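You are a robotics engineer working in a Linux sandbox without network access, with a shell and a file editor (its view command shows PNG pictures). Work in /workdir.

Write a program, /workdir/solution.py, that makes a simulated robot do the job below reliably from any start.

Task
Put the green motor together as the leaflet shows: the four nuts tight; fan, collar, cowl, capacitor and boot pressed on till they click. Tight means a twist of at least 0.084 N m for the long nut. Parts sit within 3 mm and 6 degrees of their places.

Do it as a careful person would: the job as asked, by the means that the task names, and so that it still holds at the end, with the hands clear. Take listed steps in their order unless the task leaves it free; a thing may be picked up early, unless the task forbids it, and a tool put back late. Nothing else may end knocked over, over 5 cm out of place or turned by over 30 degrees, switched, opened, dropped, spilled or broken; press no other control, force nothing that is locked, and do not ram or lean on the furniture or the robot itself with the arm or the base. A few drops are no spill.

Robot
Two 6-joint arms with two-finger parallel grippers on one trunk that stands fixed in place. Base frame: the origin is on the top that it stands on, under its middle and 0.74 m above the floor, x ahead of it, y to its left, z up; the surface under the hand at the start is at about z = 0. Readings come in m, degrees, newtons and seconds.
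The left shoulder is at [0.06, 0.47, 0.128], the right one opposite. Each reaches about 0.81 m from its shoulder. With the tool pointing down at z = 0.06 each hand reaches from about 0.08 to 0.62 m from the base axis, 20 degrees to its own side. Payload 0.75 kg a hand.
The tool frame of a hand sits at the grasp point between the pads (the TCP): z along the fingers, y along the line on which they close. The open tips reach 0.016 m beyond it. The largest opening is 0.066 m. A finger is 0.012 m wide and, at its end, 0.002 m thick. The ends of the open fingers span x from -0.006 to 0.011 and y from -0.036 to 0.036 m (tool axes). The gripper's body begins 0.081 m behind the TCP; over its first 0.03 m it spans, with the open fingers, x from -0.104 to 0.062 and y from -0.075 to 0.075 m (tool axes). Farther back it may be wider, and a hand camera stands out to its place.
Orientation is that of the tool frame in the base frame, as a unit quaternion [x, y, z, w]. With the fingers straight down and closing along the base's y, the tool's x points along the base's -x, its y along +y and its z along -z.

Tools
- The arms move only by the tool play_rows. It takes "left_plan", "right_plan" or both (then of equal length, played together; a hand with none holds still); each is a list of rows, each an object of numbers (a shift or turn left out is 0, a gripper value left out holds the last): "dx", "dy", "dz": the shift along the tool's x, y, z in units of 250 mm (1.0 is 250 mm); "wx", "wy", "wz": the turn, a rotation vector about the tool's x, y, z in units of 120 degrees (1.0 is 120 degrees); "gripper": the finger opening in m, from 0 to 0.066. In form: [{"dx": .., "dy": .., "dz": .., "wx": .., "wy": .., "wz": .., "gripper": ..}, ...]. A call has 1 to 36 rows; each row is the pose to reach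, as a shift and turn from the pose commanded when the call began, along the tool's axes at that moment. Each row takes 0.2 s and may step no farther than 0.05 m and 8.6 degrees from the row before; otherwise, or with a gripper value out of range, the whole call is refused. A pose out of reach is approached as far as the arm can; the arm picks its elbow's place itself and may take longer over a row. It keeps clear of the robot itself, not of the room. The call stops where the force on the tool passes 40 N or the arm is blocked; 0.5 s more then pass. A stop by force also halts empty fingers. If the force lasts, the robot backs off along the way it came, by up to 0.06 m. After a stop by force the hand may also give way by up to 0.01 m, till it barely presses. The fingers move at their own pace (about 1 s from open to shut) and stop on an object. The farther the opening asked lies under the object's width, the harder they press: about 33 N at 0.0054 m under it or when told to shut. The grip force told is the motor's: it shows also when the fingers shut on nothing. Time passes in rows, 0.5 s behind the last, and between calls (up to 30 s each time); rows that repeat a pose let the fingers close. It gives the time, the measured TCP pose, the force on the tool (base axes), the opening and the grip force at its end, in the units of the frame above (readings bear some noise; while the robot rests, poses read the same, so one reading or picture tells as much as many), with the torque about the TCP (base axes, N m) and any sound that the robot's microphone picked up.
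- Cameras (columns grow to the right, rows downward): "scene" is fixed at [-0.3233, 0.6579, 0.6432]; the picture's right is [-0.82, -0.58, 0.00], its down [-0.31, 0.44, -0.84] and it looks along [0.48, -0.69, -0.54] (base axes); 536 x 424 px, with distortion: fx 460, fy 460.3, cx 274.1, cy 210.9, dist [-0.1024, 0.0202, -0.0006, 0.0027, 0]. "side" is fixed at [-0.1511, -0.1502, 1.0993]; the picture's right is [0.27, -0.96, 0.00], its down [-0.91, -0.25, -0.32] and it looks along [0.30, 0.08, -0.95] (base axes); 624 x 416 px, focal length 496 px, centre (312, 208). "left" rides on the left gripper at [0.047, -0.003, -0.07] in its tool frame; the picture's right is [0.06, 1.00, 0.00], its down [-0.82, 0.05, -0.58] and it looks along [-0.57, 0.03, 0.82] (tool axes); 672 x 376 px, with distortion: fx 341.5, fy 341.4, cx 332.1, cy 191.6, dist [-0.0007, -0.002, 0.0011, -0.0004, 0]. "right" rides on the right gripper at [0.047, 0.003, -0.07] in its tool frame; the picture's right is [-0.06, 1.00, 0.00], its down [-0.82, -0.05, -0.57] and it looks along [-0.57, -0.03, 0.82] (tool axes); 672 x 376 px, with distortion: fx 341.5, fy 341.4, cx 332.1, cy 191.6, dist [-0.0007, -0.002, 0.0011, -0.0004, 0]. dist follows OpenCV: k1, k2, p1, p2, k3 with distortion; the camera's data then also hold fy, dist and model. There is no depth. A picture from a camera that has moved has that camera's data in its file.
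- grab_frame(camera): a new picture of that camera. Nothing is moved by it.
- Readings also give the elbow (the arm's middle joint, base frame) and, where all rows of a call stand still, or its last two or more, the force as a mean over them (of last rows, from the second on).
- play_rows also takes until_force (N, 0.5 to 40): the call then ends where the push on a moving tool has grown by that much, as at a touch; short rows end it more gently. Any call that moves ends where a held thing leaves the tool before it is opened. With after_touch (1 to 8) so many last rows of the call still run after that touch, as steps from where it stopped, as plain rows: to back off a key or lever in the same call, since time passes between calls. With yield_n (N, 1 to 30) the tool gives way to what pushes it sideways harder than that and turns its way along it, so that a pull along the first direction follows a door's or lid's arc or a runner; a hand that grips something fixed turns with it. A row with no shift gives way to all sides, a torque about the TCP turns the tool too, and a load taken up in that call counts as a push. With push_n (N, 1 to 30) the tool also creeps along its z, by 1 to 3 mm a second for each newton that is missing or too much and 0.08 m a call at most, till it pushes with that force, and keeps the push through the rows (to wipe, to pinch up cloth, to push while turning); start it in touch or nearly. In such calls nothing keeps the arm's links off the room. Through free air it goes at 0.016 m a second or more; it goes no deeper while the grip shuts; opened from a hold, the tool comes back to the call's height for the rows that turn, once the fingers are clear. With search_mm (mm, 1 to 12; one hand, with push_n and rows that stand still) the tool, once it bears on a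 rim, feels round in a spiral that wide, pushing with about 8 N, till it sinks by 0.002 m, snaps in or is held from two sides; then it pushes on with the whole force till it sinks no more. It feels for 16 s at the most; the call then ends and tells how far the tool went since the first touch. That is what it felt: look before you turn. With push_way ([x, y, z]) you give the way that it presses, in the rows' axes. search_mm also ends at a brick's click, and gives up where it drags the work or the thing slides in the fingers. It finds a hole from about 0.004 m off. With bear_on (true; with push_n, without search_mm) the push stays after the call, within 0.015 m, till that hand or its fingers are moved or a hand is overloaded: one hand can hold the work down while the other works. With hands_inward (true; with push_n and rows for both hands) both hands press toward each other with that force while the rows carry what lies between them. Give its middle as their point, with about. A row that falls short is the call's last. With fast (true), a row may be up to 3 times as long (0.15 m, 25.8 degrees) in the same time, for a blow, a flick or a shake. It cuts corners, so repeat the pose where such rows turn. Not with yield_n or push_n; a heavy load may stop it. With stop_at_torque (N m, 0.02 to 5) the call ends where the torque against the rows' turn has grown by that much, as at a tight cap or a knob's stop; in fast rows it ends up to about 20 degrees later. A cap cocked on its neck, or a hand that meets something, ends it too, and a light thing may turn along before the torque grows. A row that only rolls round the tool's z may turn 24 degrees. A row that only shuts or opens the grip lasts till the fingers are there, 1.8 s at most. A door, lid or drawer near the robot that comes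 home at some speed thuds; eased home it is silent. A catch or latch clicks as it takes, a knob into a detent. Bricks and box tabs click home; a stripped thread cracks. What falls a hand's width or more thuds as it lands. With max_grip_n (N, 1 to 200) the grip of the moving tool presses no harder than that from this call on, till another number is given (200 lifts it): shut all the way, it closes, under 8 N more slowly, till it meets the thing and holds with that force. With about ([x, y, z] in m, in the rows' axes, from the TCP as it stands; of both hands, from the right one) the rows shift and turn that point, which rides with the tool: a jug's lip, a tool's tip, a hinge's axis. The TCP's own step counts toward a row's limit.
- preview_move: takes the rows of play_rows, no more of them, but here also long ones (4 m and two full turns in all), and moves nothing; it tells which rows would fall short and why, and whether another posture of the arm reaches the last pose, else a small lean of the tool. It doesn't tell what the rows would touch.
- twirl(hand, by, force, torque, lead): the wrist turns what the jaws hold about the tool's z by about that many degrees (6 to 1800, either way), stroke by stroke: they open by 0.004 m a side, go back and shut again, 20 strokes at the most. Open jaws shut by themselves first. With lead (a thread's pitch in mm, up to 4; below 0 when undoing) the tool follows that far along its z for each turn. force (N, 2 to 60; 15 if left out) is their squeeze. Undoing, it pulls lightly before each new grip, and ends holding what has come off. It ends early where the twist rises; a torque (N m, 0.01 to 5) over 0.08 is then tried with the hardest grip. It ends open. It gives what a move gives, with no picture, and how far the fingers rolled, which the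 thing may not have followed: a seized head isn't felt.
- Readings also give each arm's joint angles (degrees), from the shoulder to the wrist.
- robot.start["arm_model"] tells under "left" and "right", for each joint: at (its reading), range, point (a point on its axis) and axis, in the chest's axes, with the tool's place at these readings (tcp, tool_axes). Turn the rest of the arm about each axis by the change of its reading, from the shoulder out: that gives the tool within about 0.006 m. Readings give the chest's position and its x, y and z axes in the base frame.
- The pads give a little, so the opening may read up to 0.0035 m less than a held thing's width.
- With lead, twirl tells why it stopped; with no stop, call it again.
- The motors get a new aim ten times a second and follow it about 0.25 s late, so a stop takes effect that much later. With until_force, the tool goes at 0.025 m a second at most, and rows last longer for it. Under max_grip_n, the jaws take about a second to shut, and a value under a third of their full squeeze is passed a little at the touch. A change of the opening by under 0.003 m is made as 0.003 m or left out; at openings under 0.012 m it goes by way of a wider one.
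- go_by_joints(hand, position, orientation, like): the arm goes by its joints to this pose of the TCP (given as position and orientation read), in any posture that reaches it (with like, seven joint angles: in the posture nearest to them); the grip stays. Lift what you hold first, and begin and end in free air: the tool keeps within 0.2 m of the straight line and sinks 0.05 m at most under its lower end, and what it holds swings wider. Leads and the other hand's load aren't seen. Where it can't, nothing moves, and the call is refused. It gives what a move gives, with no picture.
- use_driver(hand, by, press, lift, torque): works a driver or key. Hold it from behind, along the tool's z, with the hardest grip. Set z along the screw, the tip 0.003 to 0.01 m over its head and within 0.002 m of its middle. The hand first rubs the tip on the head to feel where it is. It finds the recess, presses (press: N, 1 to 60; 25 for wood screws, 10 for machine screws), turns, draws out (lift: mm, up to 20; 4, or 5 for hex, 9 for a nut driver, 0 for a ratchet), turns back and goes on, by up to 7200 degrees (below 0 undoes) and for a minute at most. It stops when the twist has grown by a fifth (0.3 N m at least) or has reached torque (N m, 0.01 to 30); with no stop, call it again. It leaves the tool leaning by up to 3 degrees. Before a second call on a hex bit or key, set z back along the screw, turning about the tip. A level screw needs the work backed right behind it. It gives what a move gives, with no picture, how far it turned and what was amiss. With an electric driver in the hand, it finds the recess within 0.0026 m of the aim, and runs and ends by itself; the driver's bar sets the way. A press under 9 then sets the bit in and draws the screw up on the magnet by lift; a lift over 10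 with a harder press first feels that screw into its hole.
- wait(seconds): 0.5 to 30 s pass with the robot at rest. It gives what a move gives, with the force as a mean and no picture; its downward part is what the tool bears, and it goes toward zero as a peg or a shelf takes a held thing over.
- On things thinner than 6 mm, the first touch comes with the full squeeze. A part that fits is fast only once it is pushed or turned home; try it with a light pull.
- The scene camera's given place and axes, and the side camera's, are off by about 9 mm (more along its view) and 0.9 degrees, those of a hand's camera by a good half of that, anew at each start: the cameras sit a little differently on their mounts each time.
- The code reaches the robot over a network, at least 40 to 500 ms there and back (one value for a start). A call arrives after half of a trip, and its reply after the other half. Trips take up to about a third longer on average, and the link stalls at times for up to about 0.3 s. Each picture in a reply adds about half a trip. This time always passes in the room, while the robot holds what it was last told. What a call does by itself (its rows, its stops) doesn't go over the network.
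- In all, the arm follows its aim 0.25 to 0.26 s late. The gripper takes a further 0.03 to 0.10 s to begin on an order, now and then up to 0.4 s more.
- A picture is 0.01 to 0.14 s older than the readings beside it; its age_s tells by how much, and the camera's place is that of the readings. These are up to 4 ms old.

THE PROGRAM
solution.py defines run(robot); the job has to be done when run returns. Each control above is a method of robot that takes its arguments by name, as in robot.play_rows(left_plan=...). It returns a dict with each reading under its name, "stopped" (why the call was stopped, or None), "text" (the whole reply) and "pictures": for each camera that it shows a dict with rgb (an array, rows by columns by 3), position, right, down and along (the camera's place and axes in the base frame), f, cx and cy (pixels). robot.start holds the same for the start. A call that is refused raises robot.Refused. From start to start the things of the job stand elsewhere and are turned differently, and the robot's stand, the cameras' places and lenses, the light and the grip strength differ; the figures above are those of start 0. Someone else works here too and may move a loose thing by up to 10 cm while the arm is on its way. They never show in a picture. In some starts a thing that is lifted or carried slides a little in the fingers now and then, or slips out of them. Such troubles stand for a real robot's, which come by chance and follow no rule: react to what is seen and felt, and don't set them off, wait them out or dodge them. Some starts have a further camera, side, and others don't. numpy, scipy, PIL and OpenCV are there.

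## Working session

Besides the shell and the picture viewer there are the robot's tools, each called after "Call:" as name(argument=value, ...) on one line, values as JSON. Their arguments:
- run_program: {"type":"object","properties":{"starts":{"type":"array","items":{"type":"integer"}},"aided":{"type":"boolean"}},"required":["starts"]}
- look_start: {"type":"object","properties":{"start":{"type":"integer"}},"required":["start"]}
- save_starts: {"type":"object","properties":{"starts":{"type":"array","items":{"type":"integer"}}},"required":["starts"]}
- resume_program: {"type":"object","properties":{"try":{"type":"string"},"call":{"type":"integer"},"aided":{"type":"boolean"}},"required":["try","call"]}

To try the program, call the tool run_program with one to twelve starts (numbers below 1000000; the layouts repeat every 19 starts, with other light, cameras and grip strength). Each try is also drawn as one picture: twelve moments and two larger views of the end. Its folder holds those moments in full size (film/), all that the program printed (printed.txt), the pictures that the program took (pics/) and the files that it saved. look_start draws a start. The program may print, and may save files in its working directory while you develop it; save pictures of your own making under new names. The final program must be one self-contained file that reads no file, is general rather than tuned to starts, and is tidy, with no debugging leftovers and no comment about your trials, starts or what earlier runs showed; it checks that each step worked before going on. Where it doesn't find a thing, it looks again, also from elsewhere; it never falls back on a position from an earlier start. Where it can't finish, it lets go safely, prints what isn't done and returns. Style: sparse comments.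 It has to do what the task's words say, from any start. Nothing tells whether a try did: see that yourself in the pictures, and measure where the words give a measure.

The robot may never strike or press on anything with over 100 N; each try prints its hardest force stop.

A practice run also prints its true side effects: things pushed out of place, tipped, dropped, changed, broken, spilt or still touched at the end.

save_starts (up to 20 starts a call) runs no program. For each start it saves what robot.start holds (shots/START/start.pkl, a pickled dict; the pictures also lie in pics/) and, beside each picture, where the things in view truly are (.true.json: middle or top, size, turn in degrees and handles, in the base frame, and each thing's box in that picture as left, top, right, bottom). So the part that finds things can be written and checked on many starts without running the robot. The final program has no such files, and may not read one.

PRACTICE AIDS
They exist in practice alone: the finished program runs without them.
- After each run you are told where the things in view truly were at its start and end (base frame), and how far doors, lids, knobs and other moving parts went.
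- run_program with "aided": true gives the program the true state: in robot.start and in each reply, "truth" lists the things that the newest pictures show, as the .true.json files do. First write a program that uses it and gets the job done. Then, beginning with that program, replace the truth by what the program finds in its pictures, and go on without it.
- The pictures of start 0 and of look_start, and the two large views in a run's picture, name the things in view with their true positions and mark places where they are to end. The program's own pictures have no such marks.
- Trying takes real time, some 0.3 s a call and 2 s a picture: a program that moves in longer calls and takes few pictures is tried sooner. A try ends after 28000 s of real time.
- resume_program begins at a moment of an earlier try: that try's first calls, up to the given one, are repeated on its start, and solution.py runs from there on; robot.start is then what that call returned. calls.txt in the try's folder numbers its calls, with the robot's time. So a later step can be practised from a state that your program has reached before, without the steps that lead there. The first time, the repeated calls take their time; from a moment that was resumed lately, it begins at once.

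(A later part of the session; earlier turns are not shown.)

```bash
cd /workdir && cat src/d_view.py src/e_world.py
```

```text
# ---------------------------------------------------------------- pictures

BENCH_TINT = np.array([0.95, 1.0, 1.05])
# hue, its tolerance, and the ramps of saturation and brightness
COLOURS = {"copper": (20, 8, (0.3, 0.5), (0.3, 0.5)), "green": (147, 22, (0.14, 0.24), (0.2, 0.4)),
           "wood": (30, 7, (0.2, 0.3), (0.5, 0.7)), "yellow": (50, 9, (0.2, 0.38), (0.9, 1.2)),
           "brass": (45, 12, (0.06, 0.2), (0.4, 0.6)), "red": (2, 10, (0.25, 0.4), (0.7, 1.0)),
           "pink": (2, 16, (0.08, 0.2), (0.6, 0.9)), "blue": (220, 12, (0.28, 0.42), (0.7, 1.0)),
           "white": (0, 180, (0.3, 0.2), (1.15, 1.35)), "black": (0, 180, (0.5, 0.35), (0.92, 0.72)),
           "steel": (0, 180, (0.3, 0.18), (0.95, 1.25)), "grey": (0, 180, (0.35, 0.25), (0.5, 0.7))}


def on_bench(points):
    return (np.abs(points[..., 0] - 170) < 310) & (np.abs(points[..., 1]) < 480)


class View:
    """One picture with its lens. Points are given in the camera's own frame."""

    def __init__(self, picture):
        self.rgb = np.asarray(picture["rgb"])
        self.size = np.array(self.rgb.shape[1::-1])
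        self.focal = np.array([picture["f"], picture.get("fy", picture["f"])], float)
        self.centre = np.array([picture["cx"], picture["cy"]], float)
        self.lens = np.array(picture.get("dist", [0] * 5), float)
        axes = np.array([picture["right"], picture["down"], picture["along"]], float).T
        self.told = pose(1000 * np.asarray(picture["position"]), Rotation.from_matrix(axes).as_matrix())
        self.camera = self.told
        self.screens, self.clutter, self.fits, self.doubts = [], [], {}, {}

    def bend(self, flat):
        x, y = flat[..., 0], flat[..., 1]
        k1, k2, p1, p2, k3 = self.lens
        r = np.minimum(x * x + y * y, 2.0)
        gain = 1 + r * (k1 + r * (k2 + r * k3))
        return np.stack([x * gain + 2 * p1 * x * y + p2 * (r + 2 * x * x),
                         y * gain + p1 * (r + 2 * y * y) + 2 * p2 * x * y], -1)

    def project(self, points):
        return self.bend(points[..., :2] / np.maximum(points[..., 2:], 1e-3)) * self.focal + self.centre

    def pixels(self, points):
        """Where points of the base frame show."""
        return self.project(carry(inverse(self.camera), points))

    def rays(self, pixels):
        bent = (np.asarray(pixels, float) - self.centre) / self.focal
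        flat = bent
        for _ in range(6):
            flat = flat + bent - self.bend(flat)
        return unit(np.concatenate([flat, np.ones_like(flat[..., :1])], -1)) @ self.camera[:3, :3].T

    def on_level(self, pixels, z):
        rays, eye = self.rays(pixels), self.camera[:3, 3]
        return eye + rays * (z - eye[2]) / np.minimum(rays[..., 2:], -1e-3)

    def inside(self, pixels, margin=3):
        return ((pixels > margin) & (pixels < self.size - 1 - margin)).all(-1)

    @property
    @lru_cache(1)
    def image(self):
        return cv2.GaussianBlur(self.rgb.astype(np.float32), (0, 0), 0.7)

    def sample(self, pixels):
        grid = np.asarray(pixels, np.float32)
        grid = grid[None] if grid.ndim == 2 else grid
        values = cv2.remap(self.image, grid[..., 0], grid[..., 1], cv2.INTER_LINEAR, borderMode=cv2.BORDER_REPLICATE)
        return values.reshape(np.shape(pixels)[:-1] + (3,))

    @property
    @lru_cache(1)
    def gaps(self):
        """For twelve directions, each pixel's distance from the nearest edge that runs that way."""
        grey = self.image.mean(-1, keepdims=True)
        layers = np.dstack([grey, 1.4 * (self.image - grey)])
        dx, dy = cv2.Sobel(layers, -1, 1, 0), cv2.Sobel(layers, -1, 0, 1)
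        best = (dx ** 2 + dy ** 2).argmax(-1)[..., None]
        slope = np.concatenate([np.take_along_axis(d, best, -1) for d in (dx, dy)], -1)
        lines = cv2.Canny(slope[..., 0].astype(np.int16), slope[..., 1].astype(np.int16), 20, 36, L2gradient=True) > 0
        bins = [direction_bins(slope, shift) for shift in (-1, 0, 1)]
        return np.array([cv2.distanceTransform(np.uint8(~(lines & np.any([b == k for b in bins], 0))), cv2.DIST_L2, 3)
                         for k in range(12)])

    def cover(self, shapes, margin=0):
        """The pixels that these shapes, placed in the camera's frame, may cover."""
        mask = np.zeros(self.rgb.shape[:2], np.uint8)
        for solids, place in shapes:
            for solid in solids:
                points = carry(place, solid.hull)
                points = points[points[:, 2] > 0.25 * norm(points, axis=1)]
                if len(points) > 2:
                    cv2.fillConvexPoly(mask, cv2.convexHull(np.rint(self.project(points)).astype(np.int32)), 1)
        return cv2.dilate(mask, np.ones((2 * margin + 1,) * 2)) > 0

    @property
    @lru_cache(1)
    def tones(self):
        """Hue, saturation and brightness, taken against the bench top."""
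        rows, columns = np.mgrid[:self.size[1], :self.size[0]].astype(np.float32)
        grid = np.dstack([columns, rows])[4::8, 4::8]
        floor = self.on_level(grid, 0)
        bare = ~self.cover(self.screens, 4)[4::8, 4::8] & on_bench(floor)
        values = self.image[4::8, 4::8] + 1
        bare &= np.ptp(values, axis=-1) < 0.3 * values.max(-1)
        bare &= ~self.cover(self.clutter)[4::8, 4::8]
        if bare.sum() < 40:
            bare[:] = True
        values = np.log(values[bare])
        x, y = columns / len(rows[0]) - 0.5, rows / len(rows[0]) - 0.3
        terms = np.dstack([1 + 0 * x, x, y, x * x, x * y, y * y])
        known, level = terms[4::8, 4::8][bare], values.mean(1)
        base, surface = np.median(level), np.zeros(6)
        for _ in range(5):
            weight = 1 / (1 + ((level - base - known @ surface) / 0.07) ** 2) ** 2
            surface = np.linalg.solve(known.T @ (weight[:, None] * known) + 0.1 * np.eye(6),
                                      known.T @ (weight * (level - base)))
        cast = np.average(values - level[:, None], 0, weight) - np.log(BENCH_TINT)
        light = np.exp(np.float32(base) + (terms @ np.float32(surface)).clip(-0.3, 0.3))
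        return cv2.split(cv2.cvtColor(self.image / light[..., None] / np.float32(np.exp(cast)), cv2.COLOR_RGB2HSV))

    @lru_cache(12)
    def colour(self, name):
        """How well each pixel suits a colour, from 0 to 1."""
        hue, saturation, brightness = self.tones
        middle, width, (s0, s1), (b0, b1) = COLOURS[name]
        return ramp(np.abs(wrap(hue - middle)), width + 6, width) * ramp(saturation, s0, s1) * ramp(brightness, b0, b1)

    def edges(self, pixels, normals, reach, pitch=0.5):
        """Offsets along the normals at which the colour changes across them, and how strongly."""
        half = int(np.ceil(reach / pitch)) + 2
        steps = pitch * np.arange(-half, half + 1)
        line = pixels[:, None] + steps[None, :, None] * normals[:, None]
        beside = (normals[:, ::-1] * [1, -1])[:, None]
        one, middle, other = (self.sample(line + k * beside) for k in (-1, 0, 1))
        profile = (one + middle + other) / 3
        across = contrast((profile[:, 2:] - profile[:, :-2]) / (2 * pitch))
        strength = np.sqrt(np.maximum(across - 2 * contrast((one - other)[:, 1:-1] / 2), 0))
        low, mid, high = across[:, :-2] ** 0.5, across[:, 1:-1] ** 0.5, across[:, 2:] ** 0.5
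        peak = (mid > low) & (mid >= high) & (strength[:, 1:-1] > 1.5)
        offsets = steps[2:-2] + 0.5 * pitch * (low - high) / np.minimum(low - 2 * mid + high, -1e-6)
        return np.where(peak, offsets, 0), np.where(peak, strength[:, 1:-1], 0)

    def trace(self, solids, place, others=(), spacing=3.5):
        """The visible lines of a shape: its own points, their pixels and the outward normals there."""
        eye = inverse(place)[:3, 3]
        points, tangents, outward = outline(solids, eye, spacing * norm(eye) / self.focal[0])
        seen = carry(place, points)
        pixels = self.project(seen)
        along = unit(self.project(carry(place, points + 0.1 * tangents)) - pixels)
        normals = along[:, ::-1] * [1, -1]
        side = ((self.project(carry(place, points + 0.1 * outward)) - pixels) * normals).sum(1)
        normals *= np.where(side < 0, -1, 1)[:, None]
        keep = self.inside(pixels) & (seen[:, 2] > 10)
        keep[keep] = ~screened(others, carry(place, points + 0.15 * outward)[keep])
        return points[keep], pixels[keep], normals[keep], keep.mean()


def direction_bins(normals, shift=0.0):
    return np.rint(np.arctan2(normals[..., 1], normals[..., 0]) * 12 / np.pi + shift).astype(int) % 12


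def ramp(value, low, high):
    return np.clip((value - low) / (high - low), 0, 1)


def contrast(change):
    grey = change.mean(-1)
    return grey ** 2 + 2 * ((change - grey[..., None]) ** 2).sum(-1)


def screened(others, points):
    """Which points of the camera's frame lie behind these shapes."""
    out = np.zeros(len(points), bool)
    for solids, place in others:
        back = inverse(place)
        out |= hidden(solids, carry(back, points), back[:3, 3])
    return out


class Fit:
    """A shape fitted to the edges of a picture.

    place is its pose in the camera's frame; spread is the covariance of a step in its own axes.
    """

    def __init__(self, view, solids, place, spread, reach=4.0, others=(), start=None):
        self.view, self.solids, self.others = view, solids, others
        self.guess, self.place = place, place if start is None else start
        self.score, self.count, self.share, self.swell = 0.0, 0, 0.0, 0.0
        prior = np.zeros((7, 7))
        prior[:6, :6] = np.linalg.inv(spread + 1e-6 * np.eye(6))
        prior[6, 6] = 0.25 ** -2
        while self.settle(prior, reach) and reach > 1.6:
            reach = max(1.6, 0.6 * reach)

    def settle(self, prior, reach):
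        points, pixels, normals, self.share = self.view.trace(self.solids, self.place, self.others)
        self.points, self.count = points, len(points)
        if self.count < 10:
            self.score = 0.0
            return False
        offsets, strength = self.view.edges(pixels, normals, reach + 1)
        merit = strength / (strength + 8)
        slopes = np.array([((self.view.project(carry(nudged(self.place, n), points)) - pixels) * normals).sum(1)
                           for n in np.eye(6) * 0.05]).T / 0.05
        slopes = np.c_[slopes, np.ones(self.count)]
        start = np.r_[step_between(self.guess, self.place), 0]
        step = np.r_[np.zeros(6), self.swell]
        worth = min(1.0, 40 / self.count) / 0.5 ** 2
        for width in reach * np.array([0.7, 0.6, 0.5, 0.45, 0.45]):
            miss = offsets - (slopes @ step)[:, None]
            likely = merit * np.exp(-0.5 * (miss / width) ** 2)
            best = np.arange(self.count), likely.argmax(1)
            weight = worth * likely[best] / (likely[best] + 0.15)
            normal = slopes.T @ (weight[:, None] * slopes)
            pull = slopes.T @ (weight * offsets[best])
            step = np.linalg.solve(normal + prior, pull - prior @ start)
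        self.hits = (np.abs(offsets[best] - slopes @ step) < 0.9) & (strength[best] > 2)
        self.score = float(np.mean(np.where(self.hits, strength[best] / (strength[best] + 1), 0)))
        self.place, self.swell = nudged(self.place, step[:6]), step[6]
        pull = pull - normal[:, :6] @ step[:6]
        gain = normal[:6, 6] / (normal[6, 6] + prior[6, 6])
        self.information = normal[:6, :6] - np.outer(gain, normal[6, :6])
        self.pull = pull[:6] - gain * pull[6]
        return True


def search(view, solids, place, spread, others=(), paint=None, count=500):
    """Samples poses round a doubtful one; gives the merit and the pose that suits edges and colours best."""
    points, pixels, normals, _ = view.trace(solids, place, others, spacing=4.0)
    if len(points) < 8:
        return 0.0, place
    random = np.random.default_rng(0)
    chosen = random.permutation(len(points))[:160]
    points, pixels, bins = points[chosen], pixels[chosen], direction_bins(normals[chosen])

    def shown(steps, points):
        moved = points + steps[:, None, :3] + np.cross(np.radians(steps[:, None, 3:]), points)
        where = np.rint(view.project(carry(place, moved))).astype(int).clip(0, view.size - 1)
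        return where[..., 1], where[..., 0]

    def rate(steps, width):
        merit = np.exp(-0.5 * (view.gaps[(bins, *shown(steps, points))] / width) ** 2).sum(1) / (len(points) + 4)
        for colour, spots in paint or ():
            merit += 0.6 * view.colour(colour)[shown(steps, spots)].mean(1) / len(paint)
        return merit - 0.004 * ((steps @ prior) * steps).sum(1)

    slopes = np.array([(view.project(carry(nudged(place, n), points)) - pixels).ravel() for n in 0.05 * np.eye(6)])
    stiffness = slopes @ slopes.T / 0.05 ** 2 / len(points)
    prior = np.linalg.inv(spread + 1e-6 * np.eye(6))
    doubt = np.sqrt(np.trace(stiffness @ spread))
    steps = random.normal(size=(4 * count, 6)) @ np.linalg.cholesky(spread + 1e-6 * np.eye(6)).T
    for width in np.geomspace(np.clip(doubt / 4, 1.5, 6), 1.0, 3 + int(min(doubt / 4, 5))):
        merit = np.concatenate([rate(batch, width) for batch in np.array_split(steps, len(steps) // 300 + 1)])
        best = steps[np.argsort(-merit)[:count // 20]]
        scatter = np.linalg.cholesky(np.linalg.inv(4 * prior + stiffness / (0.7 * width) ** 2))
        steps = np.vstack([best, np.repeat(best, 20, 0) + random.normal(size=(20 * len(best), 6)) @ scatter.T])
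    return merit.max(), nudged(place, best[0])


# ---------------------------------------------------------------- what is where

def variances(*deviations):
    return np.diag(np.square(np.hstack(deviations).astype(float)))


class Filter:
    """A Kalman filter over the errors of both arms and of the things' poses."""

    def __init__(self):
        self.spread = np.zeros((0, 0))
        self.members = []

    def enter(self, member, spread):
        size = len(self.spread)
        member.span = slice(size, size + len(spread))
        self.spread = np.pad(self.spread, (0, len(spread)))
        self.members.append(member)
        self.reset(member, spread)

    def reset(self, member, spread, parent=None):
        """Starts a member anew, by itself or as riding on a parent."""
        self.spread[member.span] = self.spread[:, member.span] = 0
        if parent:
            link = transfer(inverse(member.pose) @ parent.pose)
            self.spread[member.span] = link @ self.spread[parent.span]
            self.spread[:, member.span] = self.spread[:, parent.span] @ link.T
        self.spread[member.span, member.span] += spread

    def fade(self, span, keep, deviations):
        self.spread[span] *= keep
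        self.spread[:, span] *= keep
        self.spread[span, span] += (1 - keep ** 2) * variances(deviations)

    def rows(self, *blocks):
        out = np.zeros((6, len(self.spread)))
        for member, block in blocks:
            out[:, member.span] = block
        return out

    def weigh(self, rows, expected, fit, blur):
        """The correction that a fit asks for, the doubt that it removes, and how surprising it is."""
        offset = step_between(expected, fit.place)
        soften = np.linalg.inv(np.eye(6) + fit.information @ blur)
        information = soften @ fit.information
        vector = soften @ (fit.information @ offset + fit.pull)
        across = self.spread @ rows.T
        inner = np.linalg.inv(np.eye(6) + information @ rows @ across)
        weights = inner @ vector
        return across @ weights, across @ inner @ information @ across.T, weights @ rows @ across @ weights

    def correct(self, correction, certainty):
        self.spread -= (certainty + certainty.T) / 2
        for member in self.members:
            member.correct(correction[member.span])


class Thing:
    def __init__(self, kind, place, state="loose"):
        self.kind, self.pose, self.state = kind, place, state
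        self.missed = state == "lost"

    def correct(self, step):
        self.pose = nudged(self.pose, step)

    @property
    def middle(self):
        return carry(self.pose, self.kind.middle)


class Linkage:
    """An arm as it truly stands: its joints are offset, bend under weight and wander a little."""
    WANDER = (0.06, 0.08, 0.08, 0.1, 0.1, 0.1)

    def __init__(self, side, start, estimate):
        self.side, self.filter = side, estimate
        way = 1 if side == "left" else -1
        self.chain = Chain(1000 * np.array(start["chest position"]) + (60, 470 * way, 0), side == "left")
        self.load = 0.0
        self.errors = np.zeros(18)
        self.q = None
        self.read(start)
        self.mount = pose()
        estimate.enter(self, variances((1.5, 1.5, 1.5, 3, 3, 2), (0.01, 0.06, 0.06, 0.3, 0.3, 0.1), self.WANDER,
                                       (5, 5, 5, 0.4, 0.4, 0.4)))

    def read(self, reply):
        side = self.side
        q = np.delete(np.array(reply[side + "_joint angles"], float), 2)
        place = 1000 * np.array(reply[side + "_position"])
        slopes = self.chain.jacobian(q)[:3]
        q += slopes.T @ np.linalg.solve(slopes @ slopes.T + 4 * np.eye(3), place - self.chain.tool(q)[:3, 3])
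        self.stand(q)
        self.width = 1000 * reply[side + "_grip_width"]
        self.force = np.array(reply[side + "_contact_force"], float)

    def stand(self, q):
        if self.q is not None:
            keep = np.exp(-norm(q - self.q) / 40)
            self.errors[12:] *= keep
            self.filter.fade(slice(self.span.start + 12, self.span.start + 18), keep, self.WANDER)
        self.q = q

    def correct(self, step):
        self.errors += step[:18]
        self.mount = nudged(self.mount, step[18:])

    def deviation(self, q):
        return self.errors[:6] + self.errors[6:12] * self.chain.moments(q, self.load) + self.errors[12:]

    @property
    def joints(self):
        return self.q + self.deviation(self.q)

    @property
    def tool(self):
        return self.chain.tool(self.joints)

    @property
    def camera(self):
        return self.tool @ self.mount

    def slopes(self):
        """How the camera's pose, in its own axes, depends on the errors."""
        own = np.kron(np.eye(2), self.tool[:3, :3].T) @ self.chain.jacobian(self.joints)
        joints = transfer(inverse(self.mount)) @ own
        return np.hstack([joints, joints * self.chain.moments(self.q, self.load), joints, np.eye(6)])


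STANDING = variances(8, 8, 0.1, 0.1, 0.1, 15)


class World:
    """The things on the bench, kept up to date from pictures."""

    def __init__(self):
        self.filter = Filter()
        self.things = []

    def add(self, kind, place, state="loose", spread=STANDING):
        thing = Thing(kind, place, state)
        self.filter.enter(thing, spread)
        self.things.append(thing)
        return thing

    def put(self, thing, kind, place, spread=STANDING):
        thing.kind, thing.pose, thing.state, thing.missed = kind, place, "loose", False
        self.filter.reset(thing, spread)

    def of(self, kind, *states):
        return [t for t in self.things if t.kind.base is kind.base and (t.state in states or not states)]

    def present(self):
        return [t for t in self.things if t.state in ("loose", "placed", "fixed")]

    def certain(self, view):
        return [t for t in self.present() if not t.missed and t not in view.doubts]

    def ground(self, points):
        """The height at which a small thing rests there: on the bench or on the housing's plate."""
        on_plate = [(np.abs(carry(inverse(t.pose), points)[..., :2]) < PLATE).all(-1) for t in self.of(HOUSING)]
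        return PLATE_TOP * sum(on_plate)

    def shapes(self, view, things):
        back = inverse(view.camera)
        return [(t.kind.solids, back @ t.pose) for t in things] + [(MAST, back)]

    def in_front(self, view, kind, place, thing=None):
        """The shapes that may hide a part of a thing at this place in the camera's frame."""
        middle, near = carry(place, kind.middle), []
        for other in self.present() if thing in self.things else self.certain(view):
            there = carry(inverse(view.camera), other.middle)
            cone = np.arcsin(min(1, other.kind.size / norm(there))) + np.arcsin(min(1, kind.size / norm(middle)))
            if other is not thing and np.arccos(min(1, unit(there) @ unit(middle))) < cone:
                near.append(other)
        return view.screens + self.shapes(view, near)

    def expect(self, view, thing):
        place = inverse(view.camera) @ thing.pose
        rows = self.filter.rows((view.arm, -transfer(inverse(place)) @ view.arm.slopes()))
        if thing in self.things:
            rows[:, thing.span] = np.eye(6)
        return place, rows, rows @ self.filter.spread @ rows.T

    def accept(self, view, thing, fit, limit=30.0):
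        place, rows, _ = self.expect(view, thing)
        sight = np.r_[inverse(place)[:3, 3] - thing.kind.middle, 0, 0, 0]
        blur = variances([0.12] * 3, [0.15] * 3) + np.outer(sight, sight) * (0.12 / thing.kind.radius + 0.002) ** 2
        correction, certainty, fit.surprise = self.filter.weigh(rows, place, fit, blur)
        if fit.surprise > limit:
            return False
        self.filter.correct(correction, certainty)
        view.camera = view.arm.camera
        return True

    def match(self, view, thing, extra=0.0):
        """Fits a thing near where it is expected."""
        place, _, spread = self.expect(view, thing)
        spread = 2 * spread + variances([0.3] * 3, [0.3] * 3) + extra
        return locate(view, thing.kind, place, spread, self.in_front(view, thing.kind, place, thing))

    def calibrate_mount(self, view):
        """Finds the camera's place on the hand from the outlines of the empty fingers."""
        arm = view.arm
        solids, expected = finger_edges(arm.width), inverse(arm.mount)
        rows = self.filter.rows((arm, np.hstack([np.zeros((6, 18)), -transfer(arm.mount)])))
        spread = 2 * rows @ self.filter.spread @ rows.T + variances([0.3] * 3, [0.1] * 3)
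        fit = Fit(view, solids, expected, spread, start=search(view, solids, expected, spread, count=1500)[1])
        if fit.score < 0.75:
            return False
        self.filter.correct(*self.filter.weigh(rows, expected, fit, variances([0.4] * 3, [0.2] * 3))[:2])
        return True

    def candidates(self, view, kind):
        """Places where the picture has this kind's colour and nothing known stands."""
        colour, inner, outer, level = kind.paint[0]
        pitch = float(np.clip(outer / 8, 1.0, 4.0))
        xs, ys = np.arange(-140, 480, pitch), np.arange(-480, 480, pitch)
        pixels = np.empty((len(ys), len(xs), 2), np.float32)
        for rows in np.array_split(np.arange(len(ys)), 16):
            points = np.stack(np.meshgrid(xs, ys[rows], level), -1)[:, :, 0]
            points[..., 2] += self.ground(points) * (kind.size < 35)
            seen = carry(inverse(view.camera), points)
            pixels[rows] = np.where(seen[..., 2:] > 20, view.project(seen), -9)
        taken = self.shapes(view, [t for t in self.certain(view) if t.kind.height > 20 or t.kind.radius > kind.radius - 3])
        raised = [([solid for solid in solids if solid.hull[:, 2].max() > 7], place) for solids, place in taken]
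        free = ~view.cover(view.screens + raised, 1)
        suits, shown = (cv2.remap(np.float32(layer), pixels, None, cv2.INTER_LINEAR)
                        for layer in (view.colour(colour) * free, free))
        reach = kind.radius + 7
        radii = norm(np.dstack(np.mgrid[-reach:reach + pitch:pitch, -reach:reach + pitch:pitch]), axis=-1)
        band, beyond = (radii > inner - 0.5) & (radii < outer + 0.5), (radii > reach - 4) & (radii < reach)
        rest = (radii < inner - 2) | beyond if 2 < inner < 9 else beyond
        mean = lambda layer, kernel: cv2.filter2D(layer, -1, np.float32(kernel / kernel.sum()))
        response = (mean(suits, band) - mean(suits, rest)) / np.maximum(mean(shown, band), 0.6)
        peaks = (response > 0.3) & (response == cv2.dilate(response, np.ones((int(kind.radius / pitch) * 2 + 1,) * 2)))
        spots = [np.array([xs[j], ys[i], 0]) for i, j in np.argwhere(peaks)[np.argsort(-response[peaks])[:6]]]
        return [spot + self.ground(spot) * (kind.size < 35) * UP for spot in spots]

    def examine(self, view, kind, spot):
        """The best fit of a thing of this kind that rests on the bench near a spot."""
        extra = variances([2 + min(kind.radius, 80) / 10] * 2, 0.1, 0.1, 0.1, 6)
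        yaws = np.arange(0, kind.period or 1, 15)
        fits = [self.match(view, Thing(kind, pose(spot, rz(yaw))), extra) for yaw in yaws]
        return max(fits, key=lambda fit: fit.score)

    def discover(self, view, kind):
        """Fits of things of this kind that are not known to stand there."""
        found = []
        for spot in self.candidates(view, kind):
            fit = self.examine(view, kind, spot)
            if fit.score > 0.6 and fit.paint > 0.5 and fit.share > 0.55:
                found.append(fit)
        return found


def locate(view, kind, place, spread, others):
    """Fits a kind of thing near a pose in the camera's frame, searching first if that is doubtful."""
    middle = carry(place, kind.middle)
    across = np.eye(3) - np.outer(unit(middle), unit(middle))
    motion = across @ place[:3, :3] @ transfer(pose(-kind.middle))[:3]
    doubt = np.sqrt(np.trace(motion @ spread @ motion.T)) * view.focal[0] / norm(middle)

    def paint(place):
        bands = [(colour, spots[~screened(others + [(kind.solids, place)], carry(place, spots + 0.5 * UP))
                                & view.inside(view.project(carry(place, spots)))]) for colour, spots in kind.spots]
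        return [band for band in bands if len(band[1]) > 3]

    start = search(view, kind.solids, place, spread, others, paint(place))[1] if doubt > 2 else place
    fit = Fit(view, kind.solids, place, spread, 3.0, others, start)
    fit.paint = min((view.colour(colour)[tuple(np.rint(view.project(carry(fit.place, spots))).astype(int).T[::-1])].mean()
                     for colour, spots in paint(fit.place)), default=0.0)
    fit.merit = fit.score + fit.paint / 4
    return fit
```

```bash
cd /workdir && cat src/f_arm.py
```

```text
# ---------------------------------------------------------------- moving

PLAY = np.array([0.29, 0.18, 0.5, 0.2, 0.22, 0.27])
PLAY_UNDER_LOAD = np.array([0, 0.06, 0, 0, 0, 0])
SAG = np.array([0, 0.12, 0.12, 0.4, 0.4, 0])
GIVE = np.array([0.2, 0.2, 0.2, 0.4, 0.4, 0])
SCATTER = 0.1
OPEN = 66.0
LEAST_ELBOW = 27.0


class Arm(Linkage):
    """Drives an arm to true poses, allowing for the sag and the friction of its joints."""

    def __init__(self, robot, side, estimate):
        super().__init__(side, robot.start, estimate)
        self.robot = robot
        self.command = None
        self.way = np.ones(6)
        self.bias = {-1: np.zeros(6), 1: np.zeros(6)}
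        self.held = self.seen = None
        self.reply, self.clicks, self.slipped, self.failures = robot.start, 0, False, []

    @property
    def grip(self):
        """The pose of the held part in the tool's frame."""
        return self.mount @ self.seen

    @property
    def burden(self):
        return self.held and (self.held.kind, self.grip)

    def take(self, reply):
        self.reply = self.listen(reply)
        self.read(reply)
        return reply

    def listen(self, reply):
        sounds = str(reply.get("heard"))
        self.clicks += sounds.count("snap") + sounds.count("click") - sounds.count("pop")
        return reply

    def lag(self, q, way):
        moments = self.chain.moments(q, self.load)
        return (SAG * moments - way * (PLAY + PLAY_UNDER_LOAD * np.abs(moments))
                + (1 + way) / 2 * self.bias[1] + (1 - way) / 2 * self.bias[-1])

    def reach(self, tool):
        """The joints for a pose, or None if they would be out of range."""
        q = self.chain.joints(tool)
        return q if (np.abs(q - LIMITS.mean(1)) < np.ptp(LIMITS, axis=1) / 2 - 6).all() and q[2] > LEAST_ELBOW else None

    def sync(self):
        """Gives the arm a known command near where it stands."""
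        q = self.q - self.lag(self.q, np.zeros(6))
        q[2] = max(q[2], 16)
        tool = self.chain.tool(q)
        try:
            self.take(self.robot.go_by_joints(hand=self.side, position=(tool[:3, 3] / 1000).tolist(),
                                              orientation=Rotation.from_matrix(tool[:3, :3]).as_quat().tolist()))
            self.command = q
        except self.robot.Refused:
            self.command = self.q - self.lag(self.q, np.zeros(6))

    def rows(self, commands, grip=None):
        start, rows = self.chain.tool(self.command), []
        for q, width in zip(commands, np.broadcast_to(np.array(grip, object), len(commands))):
            step = step_between(start, self.chain.tool(q)) / np.repeat([250, 120], 3)
            rows.append(dict(zip(("dx", "dy", "dz", "wx", "wy", "wz"), map(float, step))))
            if width is not None:
                rows[-1]["gripper"] = float(np.clip(width, 0, OPEN)) / 1000
        return rows

    def send(self, commands, grip=None, **options):
        """Plays joint commands; tells whether the arm went through all of them."""
        for first in range(0, len(commands), 36):
            batch = commands[first:first + 36]
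            reply = self.take(self.robot.play_rows(**{self.side + "_plan": self.rows(batch, grip)}, **options))
            self.command = batch[-1].copy()
            stopped = reply["stopped"] or any("out of reach" in key for key in reply)
            if stopped:
                note("stopped", self.side, reply["stopped"], [reply[k] for k in reply if "out of reach" in k])  # dev
                self.command = self.q.copy()
            if self.held and (self.width < self.held.kind.width - 5 or self.held.kind.base is SEAL and "left the tool" in str(stopped)):
                self.slipped = True
                raise Trouble("the %s has slipped out of the fingers" % self.held.kind.name)
            if stopped:
                return False
        return True

    def follow(self, path, grip=None, free=True, relax=False):
        """Goes through true joint angles. In free air it relaxes idle joints and learns how far the others trail."""
        here, commands, moved = self.q.copy(), [], np.zeros(6, bool)
        command = here - self.lag(here, np.zeros(6)) if free or relax else self.command
        for joints in path:
            goal = joints - self.deviation(joints - self.errors[:6])
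            going = np.abs(goal - here) > 0.04
            self.way = np.where(going, np.sign(goal - here), self.way)
            command = np.where(going, goal - self.lag(goal, self.way), command)
            command[2] = max(command[2], 14)
            here, moved = np.where(going, goal, here), moved | going
            commands.append(command)
        if not self.send(commands, grip):
            self.sync()
            raise Trouble("the %s hand was stopped on its way" % self.side)
        if free:
            error = np.clip(self.q - here, -0.6, 0.6) * moved
            for way in (-1, 1):
                self.bias[way] += error * np.where(self.way == way, 0.35, 0.1)

    def line(self, goal, step=8.0, start=None):
        """Joints along a straight line to a pose."""
        start = self.tool if start is None else start
        move = step_between(start, goal)
        count = int(max(norm(move[:3]) / step, norm(move[3:]) / 5)) + 1
        return [self.chain.joints(nudged(start, move * k / count)) for k in range(1, count + 1)]

    def glide(self, goal, step=8.0, start=None, free=True):
        self.follow(self.line(goal, step, start), free=free)

    def point_slopes(self, point):
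        """Shift of a point that rides with the tool, and the tool's turn, for one degree of each joint."""
        slopes = self.chain.jacobian(self.joints)
        slopes[:3] += np.radians(np.cross(slopes[3:].T, self.tool[:3, :3] @ point)).T
        return slopes

    def settle(self, goal, point, within, gap=0.0, tries=8):
        """Corrects till a point that rides with the tool lies at its goal, or where a plunge of gap leads there.

        Each joint that moves stops a little at random, so as few are used as will do.
        within holds the tolerances across, upward, in lean and in turn.
        """
        for attempt in range(tries + 1):
            slopes, tool = self.point_slopes(point), self.tool
            miss = np.r_[carry(goal, point) - carry(tool, point), turn_of(goal[:3, :3] @ tool[:3, :3].T)]
            weigh = np.eye(6)
            if gap:
                weigh[[0, 1, 3, 4], 2] = -slopes[[0, 1, 3, 4], 1] / slopes[2, 1]
                miss += gap * slopes[:, 1] / slopes[2, 1]
            note("settle", attempt, weigh @ miss)  # dev
            weigh /= np.repeat(within, (2, 1, 2, 1))[:, None]
            slopes, miss = weigh @ slopes, weigh @ miss
            if attempt == tries or max(norm(miss[:2]), abs(miss[2]), norm(miss[3:5]), abs(miss[5])) < 1:
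                return
            options = []
            for use in map(np.array, list(itertools.product((0, 1), repeat=6))[1:]):
                change = np.linalg.solve((slopes * use).T @ (slopes * use) + 0.05 * np.eye(6), use * (slopes.T @ miss))
                options.append((((SCATTER * slopes * use) ** 2).sum() + ((slopes @ change - miss) ** 2).sum(), tuple(change)))
            self.follow([self.joints + min(options)[1]])

    def plunge(self, point, depth):
        """Lowers a point by the shoulder alone, which keeps its aim."""
        change = np.eye(6)[1] * depth / -self.point_slopes(point)[2, 1]
        shares = np.linspace(0, 1, int(abs(depth) / 2) + 2)
        self.follow([self.joints + change * share for share in shares], free=False, relax=True)

    def wiggle(self, radius):
        """Circles the hand by its wrist while the rest of the arm keeps pressing."""
        middle = self.command.copy()
        swing = [np.r_[0, 0, 0, around(radius, angle)[:2], 0] for angle in range(0, 420, 30)]
        self.send([middle + step for step in swing] + [middle])

    def push(self, point, force):
        """Presses straight down at a point, each joint wound up by its share of the force."""
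        twists = -force * np.degrees(self.point_slopes(point)[2]) / 1000
        command = self.q - self.lag(self.q, np.clip(twists, -1, 1)) + GIVE * twists
        return self.send(list(np.linspace(self.command, command, 5)[1:]) + [command] * 2)

    def rolls(self, angle, pace=23.9):
        """Commands that turn the hand clockwise by that angle."""
        goal = self.command + np.eye(6)[5] * self.chain.sign * angle
        return list(np.linspace(self.command, goal, int(abs(angle) / pace) + 2)[1:])

    def clears_body(self, tool):
        """Asks the robot whether a low pose near the arm's own base or the mast is allowed."""
        place, shoulder = tool[:3, 3] * [1, 1, 0], self.chain.shoulder * [1, 1, 0]
        by_mast = norm(place) < 170 or place[0] < 40 and place[1] * shoulder[1] < 0
        if tool[2, 3] > 120 or not by_mast and norm(place - shoulder) > 280:
            return True
        inward = unit(-place if by_mast else shoulder - place)
        path = [self.chain.joints(shifted(tool, by)) for by in (170 * UP, 7 * (inward - UP))]
        rows = self.rows([q - self.deviation(q) for q in path])
        return "fall short" not in self.robot.preview_move(**{self.side + "_plan": rows})["text"]

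    def open_to(self, width, squeeze=200):
        self.send([self.command], grip=width, max_grip_n=squeeze)

    def pinch(self, width):
        """Closes on a soft thing just so far that it is this wide."""
        aim = width - 0.4
        for _ in range(6):
            self.open_to(aim)
            note("pinch", aim, self.width, self.reply[self.side + "_finger_force"])  # dev
            if abs(self.width - width) < 0.25:
                break
            aim += 0.7 * (width - self.width)
            self.open_to(width + 5)

    def picture(self):
        view = View(self.listen(self.robot.grab_frame(camera=self.side))["pictures"][self.side])
        view.arm, view.q = self, self.q
        self.aim(view)
        return view

    def aim(self, view):
        view.camera = self.camera
        view.screens = [(fingers(round(self.width)), inverse(self.mount))]
        if self.held:
            view.screens.append((self.held.kind.solids, self.seen))

    def paced(self, path, speed=28.0):
        """Picks rows along a fine path so that the arm starts and stops gently."""
        tools = [self.chain.tool(q) for q in path]
        steps = [step_between(a, b) for a, b in zip(tools, tools[1:])]
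        gone = np.r_[0, np.cumsum([max(norm(s[:3]) / speed, norm(s[3:]) / 6.5, 1e-6) for s in steps])]
        count = int(gone[-1]) + 3
        rate = np.minimum(np.minimum(np.arange(1, count + 1), np.arange(count, 0, -1)) / 3, 1)
        marks = np.cumsum(rate) / rate.sum() * gone[-1]
        return list(np.array([np.interp(marks, gone, column) for column in np.array(path).T]).T)


class Room:
    """What the hands must keep clear of, as points with a margin each."""
    FIXED = np.vstack([cloud(MAST, 10)] + [cloud(PEDESTAL, 14) + (60, y, 0) for y in (-470, 470)])

    def __init__(self, world, skip=()):
        things = [t for t in world.present() if t not in skip]
        groups = [(self.FIXED, 4.0)] + [(carry(t.pose, t.kind.cloud), 15.0 if t.kind is LEAFLET else 0.0) for t in things]
        self.points = np.vstack([points for points, _ in groups]).astype(np.float32)
        self.margins = np.concatenate([np.full(len(points), margin) for points, margin in groups])

    def clearance(self, tool, width, load=None, most=30.0):
        """The least gap round the hand; load is the kind and the in-hand pose of what it carries."""
        local = (self.points - np.float32(tool[:3, 3])) @ np.float32(tool[:3, :3])
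        x, y, z = local.T
        near = (np.abs(x + 20) < 135) & (np.abs(y) < 125) & (np.abs(z + 50) < 220)
        local, margins, gap = local[near], self.margins[near], most
        x, y, z = local.T
        for block in fingers(round(width)) + BODY:
            low, high = block.corners.min(0) - gap - 15, block.corners.max(0) + gap + 15
            close = (x > low[0]) & (x < high[0]) & (y > low[1]) & (y < high[1]) & (z > low[2]) & (z < high[2])
            if close.any():
                gap = min(gap, (block.distance(local[close]) - margins[close]).min())
        gap = min(gap, 3 * carry(tool, np.vstack([block.corners for block in BODY]))[:, 2].min())
        if load and len(local):
            kind, grip = load
            own = carry(inverse(grip), local)
            outside = np.maximum(norm(own[:, :2], axis=1) - kind.radius, np.abs(own[:, 2] - kind.height / 2) - kind.height / 2)
            gap = min(gap, (outside - margins).min())
        return gap

    def route(self, arm, goal, width):
        """Stretches of joint angles that lead to a pose without touching anything, or None."""
        load, ends = arm.burden, [arm.tool, goal]
        slack = [self.clearance(tool, width, load) for tool in ends]

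        def bottom(tool):
            return carry(tool, carry(arm.grip, arm.held.kind.cloud) if load else [(0, 0, TIP)])[:, 2].min()

        floor = min(20.0, *(bottom(end) - 4 for end in ends))

        def safe(path, margin):
            for i in np.argsort(np.arange(len(path)) * 0.618 % 1):
                tool = arm.chain.tool(path[i])
                need = min(margin, *(gap - 1.5 + margin / 120 * norm((tool - end)[:3, 3]) for gap, end in zip(slack, ends)))
                if path[i][2] < 13 or path[i][4] > LIMITS[4, 1] - 4:
                    return False
                if bottom(tool) < floor or self.clearance(tool, width, load, margin + 1) < need:
                    return False
            return True

        @lru_cache(None)
        def leg(end, level, inward, margin):
            """The way between an end and a raised pose nearer to the shoulder, if it is free."""
            way = unit((arm.chain.shoulder - ends[end][:3, 3]) * [1, 1, 0])
            if norm((arm.chain.shoulder - ends[end][:3, 3])[:2]) - inward < 120 * bool(inward):
                return None
            top = shifted(ends[end], max(level - ends[end][2, 3], 0) * UP + inward * way)
            while arm.chain.joints(top)[2] < LEAST_ELBOW - 2:
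                top = shifted(top, 5 * way)
            path = [arm.chain.joints(ends[end])] + arm.line(top, 10, ends[end])
            return path if safe(path, margin) else None

        levels = min(end[2, 3] for end in ends) + np.array([0, 30, 60, 90, 120, 150, 190, 230, 270])
        options = itertools.product(levels[levels < 380], *[(0, 70, 140, 210)] * 2, (18, 10, 5))
        for level, a, b, margin in sorted(options, key=lambda o: o[0] + 0.6 * (o[1] + o[2]) - 40 * o[3]):
            out, back = leg(0, level, a, margin), leg(1, level, b, margin)
            if out and back:
                across = list(np.linspace(out[-1], back[-1], int(np.abs(back[-1] - out[-1]).max() / 1.5) + 2))
                if safe(across, margin):
                    note("route", level, a, b, margin, slack)  # dev
                    return [path for path in (out, across, back[::-1]) if np.abs(path[-1] - path[0]).max() > 0.3]
        return None
```

```bash
cd /workdir && cat src/g_scene.py
```

```text
# ---------------------------------------------------------------- looking about

LOOSE = (BLOCK, ROTOR, SHIELD, COWL, FAN, BOOT, CAPACITOR, BEARING, SLINGER, SEAL, COLLAR, SPACER, NUT)


def pointing(yaw, tilt):
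    """Tool axes with the camera's view along yaw and the fingers tilted that way."""
    return rz(yaw) @ ry(-tilt) @ DOWN


class Bench:
    """Both arms and what they know of the bench."""

    def __init__(self, robot):
        self.robot = robot
        self.world = World()
        self.arms = [Arm(robot, side, self.world.filter) for side in SIDES]
        self.left, self.right = self.arms
        self.housing = self.cup = None
        self.lens = {}
        for kind in LOOSE + (NUT,) * 3:
            self.world.add(kind, pose(), "lost")

    def outward(self, arm, point):
        return heading(point[:2] - arm.chain.shoulder[:2])

    def station(self, arm, bearing, radius, level, tilt=0.0, roll=0.0):
        """A pose by its bearing from the shoulder, counted from straight ahead toward the other arm."""
        yaw = bearing * arm.chain.sign
        return pose(arm.chain.shoulder * [1, 1, 0] + around(radius, yaw, level), pointing(yaw + roll, tilt))

    def park(self, arm):
        home = self.station(arm, 35, 230, 280)
        if norm((arm.tool - home)[:3, 3]) > 30:
            self.travel(arm, home)

    def travel(self, arm, goal, grip=None, skip=()):
        """Takes a hand to a pose round whatever is in the way."""
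        other = self.arms[arm is self.left]
        if norm((other.tool - goal)[:3, 3]) < 380 and not other.held:
            self.park(other)
        stretches = Room(self.world, skip).route(arm, goal, max(arm.width, grip or 0))
        if stretches is None:
            raise Trouble("no free way for the %s hand" % arm.side)
        rows = [row for stretch in stretches for row in arm.paced(stretch, 20 if arm.load > 0.3 else 28)]
        arm.follow(rows or [arm.chain.joints(goal)], grip)

    def look(self, arm, discover=True):
        view = arm.picture()
        view.gripped = arm.held and self.feel(view)
        self.study(view, discover)
        return view

    def feel(self, view):
        """Fits the held part in a picture, also where it has slid or swung; tells whether it was found."""
        arm, best = view.arm, None
        kind, view.screens = arm.held.kind, view.screens[:1]
        others = self.world.in_front(view, kind, arm.seen)
        pivot = inverse(arm.grip) @ pose((kind.pad, 0, TIP - 4))

        def spread_of(slip, slide, swing):
            own = variances(slip, 0.4, slip, 0.5, swing, min(swing, 5))
            return transfer(pivot) @ own @ transfer(pivot).T + variances(0, 0, slide, 0, 0, 0)

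        for k, (slip, slide, swing) in enumerate(((0.5, 0.4, 1), (1.2, 3, 4), (3.5, 4, 14), (2, 3, 8), (1, 1.5, 3))):
            fit = locate(view, kind, best.place if k > 2 else arm.seen, spread_of(slip, slide, swing), others)
            note("feel", kind.name, slip, fit.score, fit.paint, step_between(arm.grip, arm.mount @ fit.place))  # dev
            if best is None or fit.score > best.score + (0.08 if k < 3 else 0.04):
                best = fit
            if best.score > 0.72:
                break
        for swing in (25, -25, 50, -50, 75, -75) * (best.score < 0.5 or kind is ROTOR.lying):
            fit = locate(view, kind, arm.seen @ pivot @ pose(axes=ry(swing)) @ inverse(pivot), spread_of(2, 3, 10), others)
            note("swing", swing, fit.score)  # dev
            if fit.score > max(best.score, 0.55):
                best = fit
        note_fit(view, arm.held, best)  # dev
        if best.score > 0.42:
            arm.seen = best.place
        arm.aim(view)
        return best.score > 0.42

    def study(self, view, discover=True):
        """Brings everything that a picture shows up to date."""
        world = self.world
        view.clutter = world.shapes(view, world.present())
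        distance = lambda thing: norm(thing.middle - view.camera[:3, 3])
        for thing in sorted(world.present(), key=lambda t: distance(t) / t.kind.size):
            kind, middle = thing.kind, carry(inverse(view.camera), thing.middle)
            size = kind.size * view.focal[0] / distance(thing)
            if kind is LEAFLET or thing in view.fits or middle[2] < 20 or size < 9 or not view.inside(view.project(middle), -size):
                continue
            fit = world.match(view, thing)
            loose, shown = thing.state == "loose", fit.count > 20 and (fit.share > 0.25 or fit.count > 50)
            good = shown and fit.score > 0.55 and fit.merit > loose * (0.9 if thing.missed else 0.72)
            if good and world.accept(view, thing, fit):
                view.fits[thing], thing.missed = fit, False
            elif loose and fit.share > 0.8 and size > 13:
                thing.missed = True
            if loose and shown and fit.merit < 0.95:
                view.doubts[thing] = fit.merit
            note_fit(view, thing, fit)  # dev
        if discover:
            self.find_more(view)
        note_view(self, view)  # dev

    @contextmanager
    def recall(self, view):
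        """Puts an earlier picture where the arm is now known to have stood."""
        arm, now = view.arm, view.arm.q
        arm.stand(view.q)
        arm.aim(view)
        yield view
        arm.stand(now)

    def find_more(self, view):
        world = self.world
        (block,), (rotor,) = world.of(BLOCK), world.of(ROTOR)
        for fit in world.discover(view, STAND)[:1] if rotor.missed else ():
            world.put(block, BLOCK, upright(view.camera @ fit.place))
            world.accept(view, block, fit)
            world.put(rotor, ROTOR, shifted(block.pose, ROTOR_IN_BLOCK * UP), variances(2, 2, 0.3, 1, 1, 0.1))
            note("found stand", block.pose[:2, 3], fit.score, fit.paint)  # dev
        for kind in filter(self.lacking, LOOSE):
            fallen = kind.lying and any(t.missed for t in world.of(kind, "loose"))
            stances = [kind] * (kind not in (BLOCK, ROTOR) or not rotor.missed) + [kind.lying] * bool(fallen)
            found = [(fit, stance) for stance in stances for fit in world.discover(view, stance)]
            for fit, stance in sorted(found, key=lambda pair: -pair[0].merit):
                self.enter(view, stance, fit)

    def enter(self, view, kind, fit):
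        """Books a fit as a part that is lacking, also in place of another that suits the picture less."""
        world, place = self.world, view.camera @ fit.place
        place = upright(place, world.ground(place[:3, 3]) * (kind.size < 35))
        gap = lambda thing: norm((thing.pose - place)[:2, 3])
        beaten = [t for t, merit in view.doubts.items() if gap(t) < 0.3 * (kind.width + t.kind.width) and merit < fit.merit - 0.12]
        taken = Room(world, beaten + [t for t in world.things if t.missed]).points - place[:3, 3]
        if abs(place[1, 3]) > 440 or norm(taken[np.abs(taken[:, 2] - 10) < 8, :2], axis=1).min() < 0.3 * kind.width + 2:
            return
        for thing in beaten:
            note("beaten", thing.kind.name, view.doubts[thing])  # dev
            thing.state, thing.missed = "lost", True
        for thing in sorted((t for t in world.of(kind) if t.missed), key=lambda t: 20 if t.state == "lost" else gap(t))[:1]:
            note("found", kind.name, "lying" * (kind is not kind.base), place[:3, 3], heading(place[:, 0]), fit.score, fit.paint)  # dev
            world.put(thing, kind, place)
            view.doubts.pop(thing, None)
            if fit.merit < 0.95:
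                view.doubts[thing] = fit.merit
            if world.accept(view, thing, fit):
                view.fits[thing] = fit

    def calibrate(self, arm):
        """Learns the errors of an arm from its fingers and from views of the housing."""
        world, views, mounted = self.world, [], 0
        for bearing, radius, level in ((77, 300, 270), (60, 300, 290), (92, 300, 290), (75, 220, 330), (75, 370, 290)):
            self.travel(arm, self.station(arm, bearing, radius, level, 5), OPEN)
            view = self.lens[arm.side] = arm.picture()
            if not mounted:
                arm.mount = inverse(arm.chain.tool(arm.q)) @ view.told
                mounted += world.calibrate_mount(view)
                arm.aim(view)
            fit = next((f for f in world.discover(view, HOUSING) if f.score > 0.66), None) if not self.housing else None
            if fit:
                self.housing = world.add(HOUSING, upright(view.camera @ fit.place), "fixed",
                                         variances(30, 30, 0.1, 0.05, 0.05, 10))
            elif self.housing:
                fit = max((world.match(view, self.housing, variances([spread] * 3, [spread / 10] * 3))
                           for spread in (0, 3, 8)), key=lambda f: f.score)
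            note("first look", arm.side, mounted, fit and fit.score)  # dev
            if mounted and fit and fit.score > 0.66 and world.accept(view, self.housing, fit):
                break
        else:
            raise Trouble("the housing was not found")
        centre = self.housing.pose[:3, 3]
        yaw = self.outward(arm, centre)
        for back, level, roll, tilt in ((75, 225, 0, 0), (45, 215, 45, 10), (45, 215, -45, 10), (125, 220, 0, 20)):
            self.travel(arm, pose(centre - around(back, yaw + roll) + level * UP, pointing(yaw + roll, tilt)))
            views.append(self.look(arm, discover=False))
        return views

    def find_cup(self, views):
        spots = [self.housing.pose @ pose(around(CUP_RADIUS, angle)) for angle in range(0, 360, 90)]
        merits = np.zeros(4)
        for view in views:
            for i, spot in enumerate(spots):
                place = inverse(view.camera) @ spot
                fit = locate(view, CUP, place, variances(0.7, 0.7, 0.7, 0.3, 0.3, 0.3), self.world.in_front(view, CUP, place))
                merits[i] += fit.count * (fit.score - 0.5)
        note("cup", merits)  # dev
        if merits.max() < 10:
            raise Trouble("the capacitor's cup was not found")
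        self.cup = self.world.add(CUP, spots[merits.argmax()], "fixed")
        self.world.filter.reset(self.cup, variances(0.4, 0.4, 0.3, 0.05, 0.05, 0.05), self.housing)

    def find_leaflet(self, views):
        """Places the leaflet where its border has paper inside and something darker outside."""
        share = np.linspace(-1, 1, 9)
        border = np.array([(210 * s, 0) for s in share[1:-1]] * 2 + [(210 * w, 130 + 110 * s) for w in (-1, 1) for s in share])
        inward = np.array([(0, 1)] * 14 + [(1, 0)] * 9 + [(-1, 0)] * 9)
        board = np.array([(0, 1, 0), unit((135, 0, 265))])

        def pixels(view, poses, own):
            flat = (own[:, 0] + 1j * own[:, 1]) * np.exp(1j * np.radians(poses[:, 2:])) + poses[:, :1] + 1j * poses[:, 1:2]
            seen = carry(inverse(view.camera), np.dstack([flat.real, flat.imag, own[:, 2] + 0 * flat.real]))
            return np.where(seen[..., 2:] > 30, view.project(seen), -9).astype(np.float32)

        def merit(poses, depth):
            total = np.zeros(len(poses))
            for view in views:
                light = ramp(view.tones[2] * (view.tones[1] < 0.3), 1.1, 1.3)
                layers = np.float32(np.dstack([light, ~view.cover(view.screens, 4)]))
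                for batch in np.array_split(np.arange(len(poses)), 12):
                    inner, outer = (cv2.remap(layers, pixels(view, poses[batch], (border + by * inward) @ board), None,
                                              cv2.INTER_NEAREST) for by in (depth, -depth))
                    total[batch] += ((inner - outer)[..., 0] * (inner * outer)[..., 1]).sum(1)
            return total

        poses = np.mgrid[220:520:10.0, -220:221:12.0, -24:25:4.0].reshape(3, -1).T
        best = poses[merit(poses, 11).argmax()]
        poses = best + np.mgrid[-16:17:2.0, -18:19:3.0, -5:5.1:1.0].reshape(3, -1).T
        merits = merit(poses, 4)
        x, y, yaw = poses[merits.argmax()]
        note("leaflet", x, y, yaw, merits.max())  # dev
        if merits.max() > 10:
            self.world.add(LEAFLET, pose((x, y, 0), rz(yaw)), "fixed")

    def survey(self):
        for arm in self.arms:
            arm.sync()
        for arm in self.arms:
            home = arm.chain.joints(self.station(arm, 35, 230, 280))
            arm.follow(arm.paced(np.linspace(arm.joints, home, 30)), OPEN)
        views = []
        for arm in (self.right, self.left):
            views += self.calibrate(arm)
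            self.park(arm)
        for view in views:
            view.camera = view.arm.chain.tool(view.q + view.arm.deviation(view.q)) @ view.arm.mount
        self.find_cup(views)
        self.find_leaflet(views)
        for view in views:
            with self.recall(view):
                self.study(view)
        self.seek(LOOSE, views)

    def watch(self, point, count=3):
        """Gives pictures of a point, each from another side."""
        used = []
        for _ in range(count):
            room, options = Room(self.world), []
            for arm, yaw, back in itertools.product(self.arms, range(0, 360, 20), (60, 110)):
                axes = pointing(yaw, 5)
                tool = pose(point - axes @ (-back / 1.6, 0, back), axes)
                if not arm.held and arm.reach(tool) is not None and room.clearance(tool, OPEN) > 12:
                    camera = tool @ arm.mount
                    hidden_share = screened([(t.kind.solids, inverse(camera) @ t.pose) for t in self.world.present()],
                                            carry(inverse(camera), point + around(14, range(0, 360, 45), 3))).mean()
                    novelty = min([abs(wrap(yaw - other)) for other in used] + [70])
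                    options.append((norm((tool - arm.tool)[:3, 3]) / 5 + back / 3 + 100 * hidden_share - 2 * novelty, yaw, arm, tool))
            if not options:
                return
            _, yaw, arm, tool = min(options, key=lambda option: option[0])
            used.append(yaw)
            self.travel(arm, tool, OPEN)
            yield self.look(arm)

    def lacking(self, kind):
        return any(thing.missed for thing in self.world.of(kind))

    def coverage(self, view, spots):
        """How well a picture would show a small thing at each of these spots."""
        seen = carry(inverse(view.camera), spots)
        pixels = view.project(seen)
        shown = view.inside(pixels, 20) & (seen[:, 2] > 50)
        mask = view.cover(view.screens + self.world.shapes(view, [t for t in self.world.present() if t.kind.height > 20]), 12)
        shown[shown] = ~mask[tuple(pixels[shown].astype(int).T[::-1])]
        return shown * ramp(norm(seen, axis=1), 460, 300) * ramp((view.camera[2, 3]) / norm(seen, axis=1), 0.55, 0.8)

    def seek(self, kinds, views=(), most=16):
        """Looks at what has been seen least of the bench till all things of these kinds are found."""
        spots = np.mgrid[-110:390:12.0, -420:421:12.0, 8:9].reshape(3, -1).T
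        unseen = np.where(cKDTree(Room.FIXED).query(spots)[0] > 15, 1.0, 0.0)
        for view in views:
            unseen *= 1 - 0.85 * self.coverage(view, spots)
        for _ in range(most):
            wanted = [kind for kind in kinds if self.lacking(kind)]
            if not wanted:
                return True
            likely = np.ones(len(spots))
            for thing in self.world.present():
                if thing.kind.base in wanted and thing.missed:
                    likely += 20 * np.exp(-(norm(spots - thing.pose[:3, 3], axis=1) / 110) ** 4)
            options, room = [], Room(self.world)
            for arm in [arm for arm in self.arms if not arm.held]:
                view = copy.copy(self.lens[arm.side])
                view.screens = [(fingers(OPEN), inverse(arm.mount))]
                for bearing, radius, roll in itertools.product(range(25, 120, 15), range(140, 540, 65), (-60, 0, 60)):
                    tool = self.station(arm, bearing, radius, 215, -10, roll)
                    if arm.reach(tool) is not None and norm(tool - arm.tool) > 15 and room.clearance(tool, OPEN) > 22:
                        view.camera = tool @ arm.mount
                        gain = (likely * unseen * self.coverage(view, spots)).sum()
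                        options.append((gain / (1 + norm((tool - arm.tool)[:3, 3]) / 900), arm, tool))
            _, arm, tool = max(options, key=lambda option: option[0])
            note("seek", [k.name for k in wanted], arm.side, tool[:3, 3], _)  # dev
            self.travel(arm, tool, OPEN)
            unseen *= 1 - 0.85 * self.coverage(self.look(arm), spots)
        return False


def upright(place, level=0.0):
    return pose((*place[:2, 3], level), rz(heading(place[:, 0])))
```

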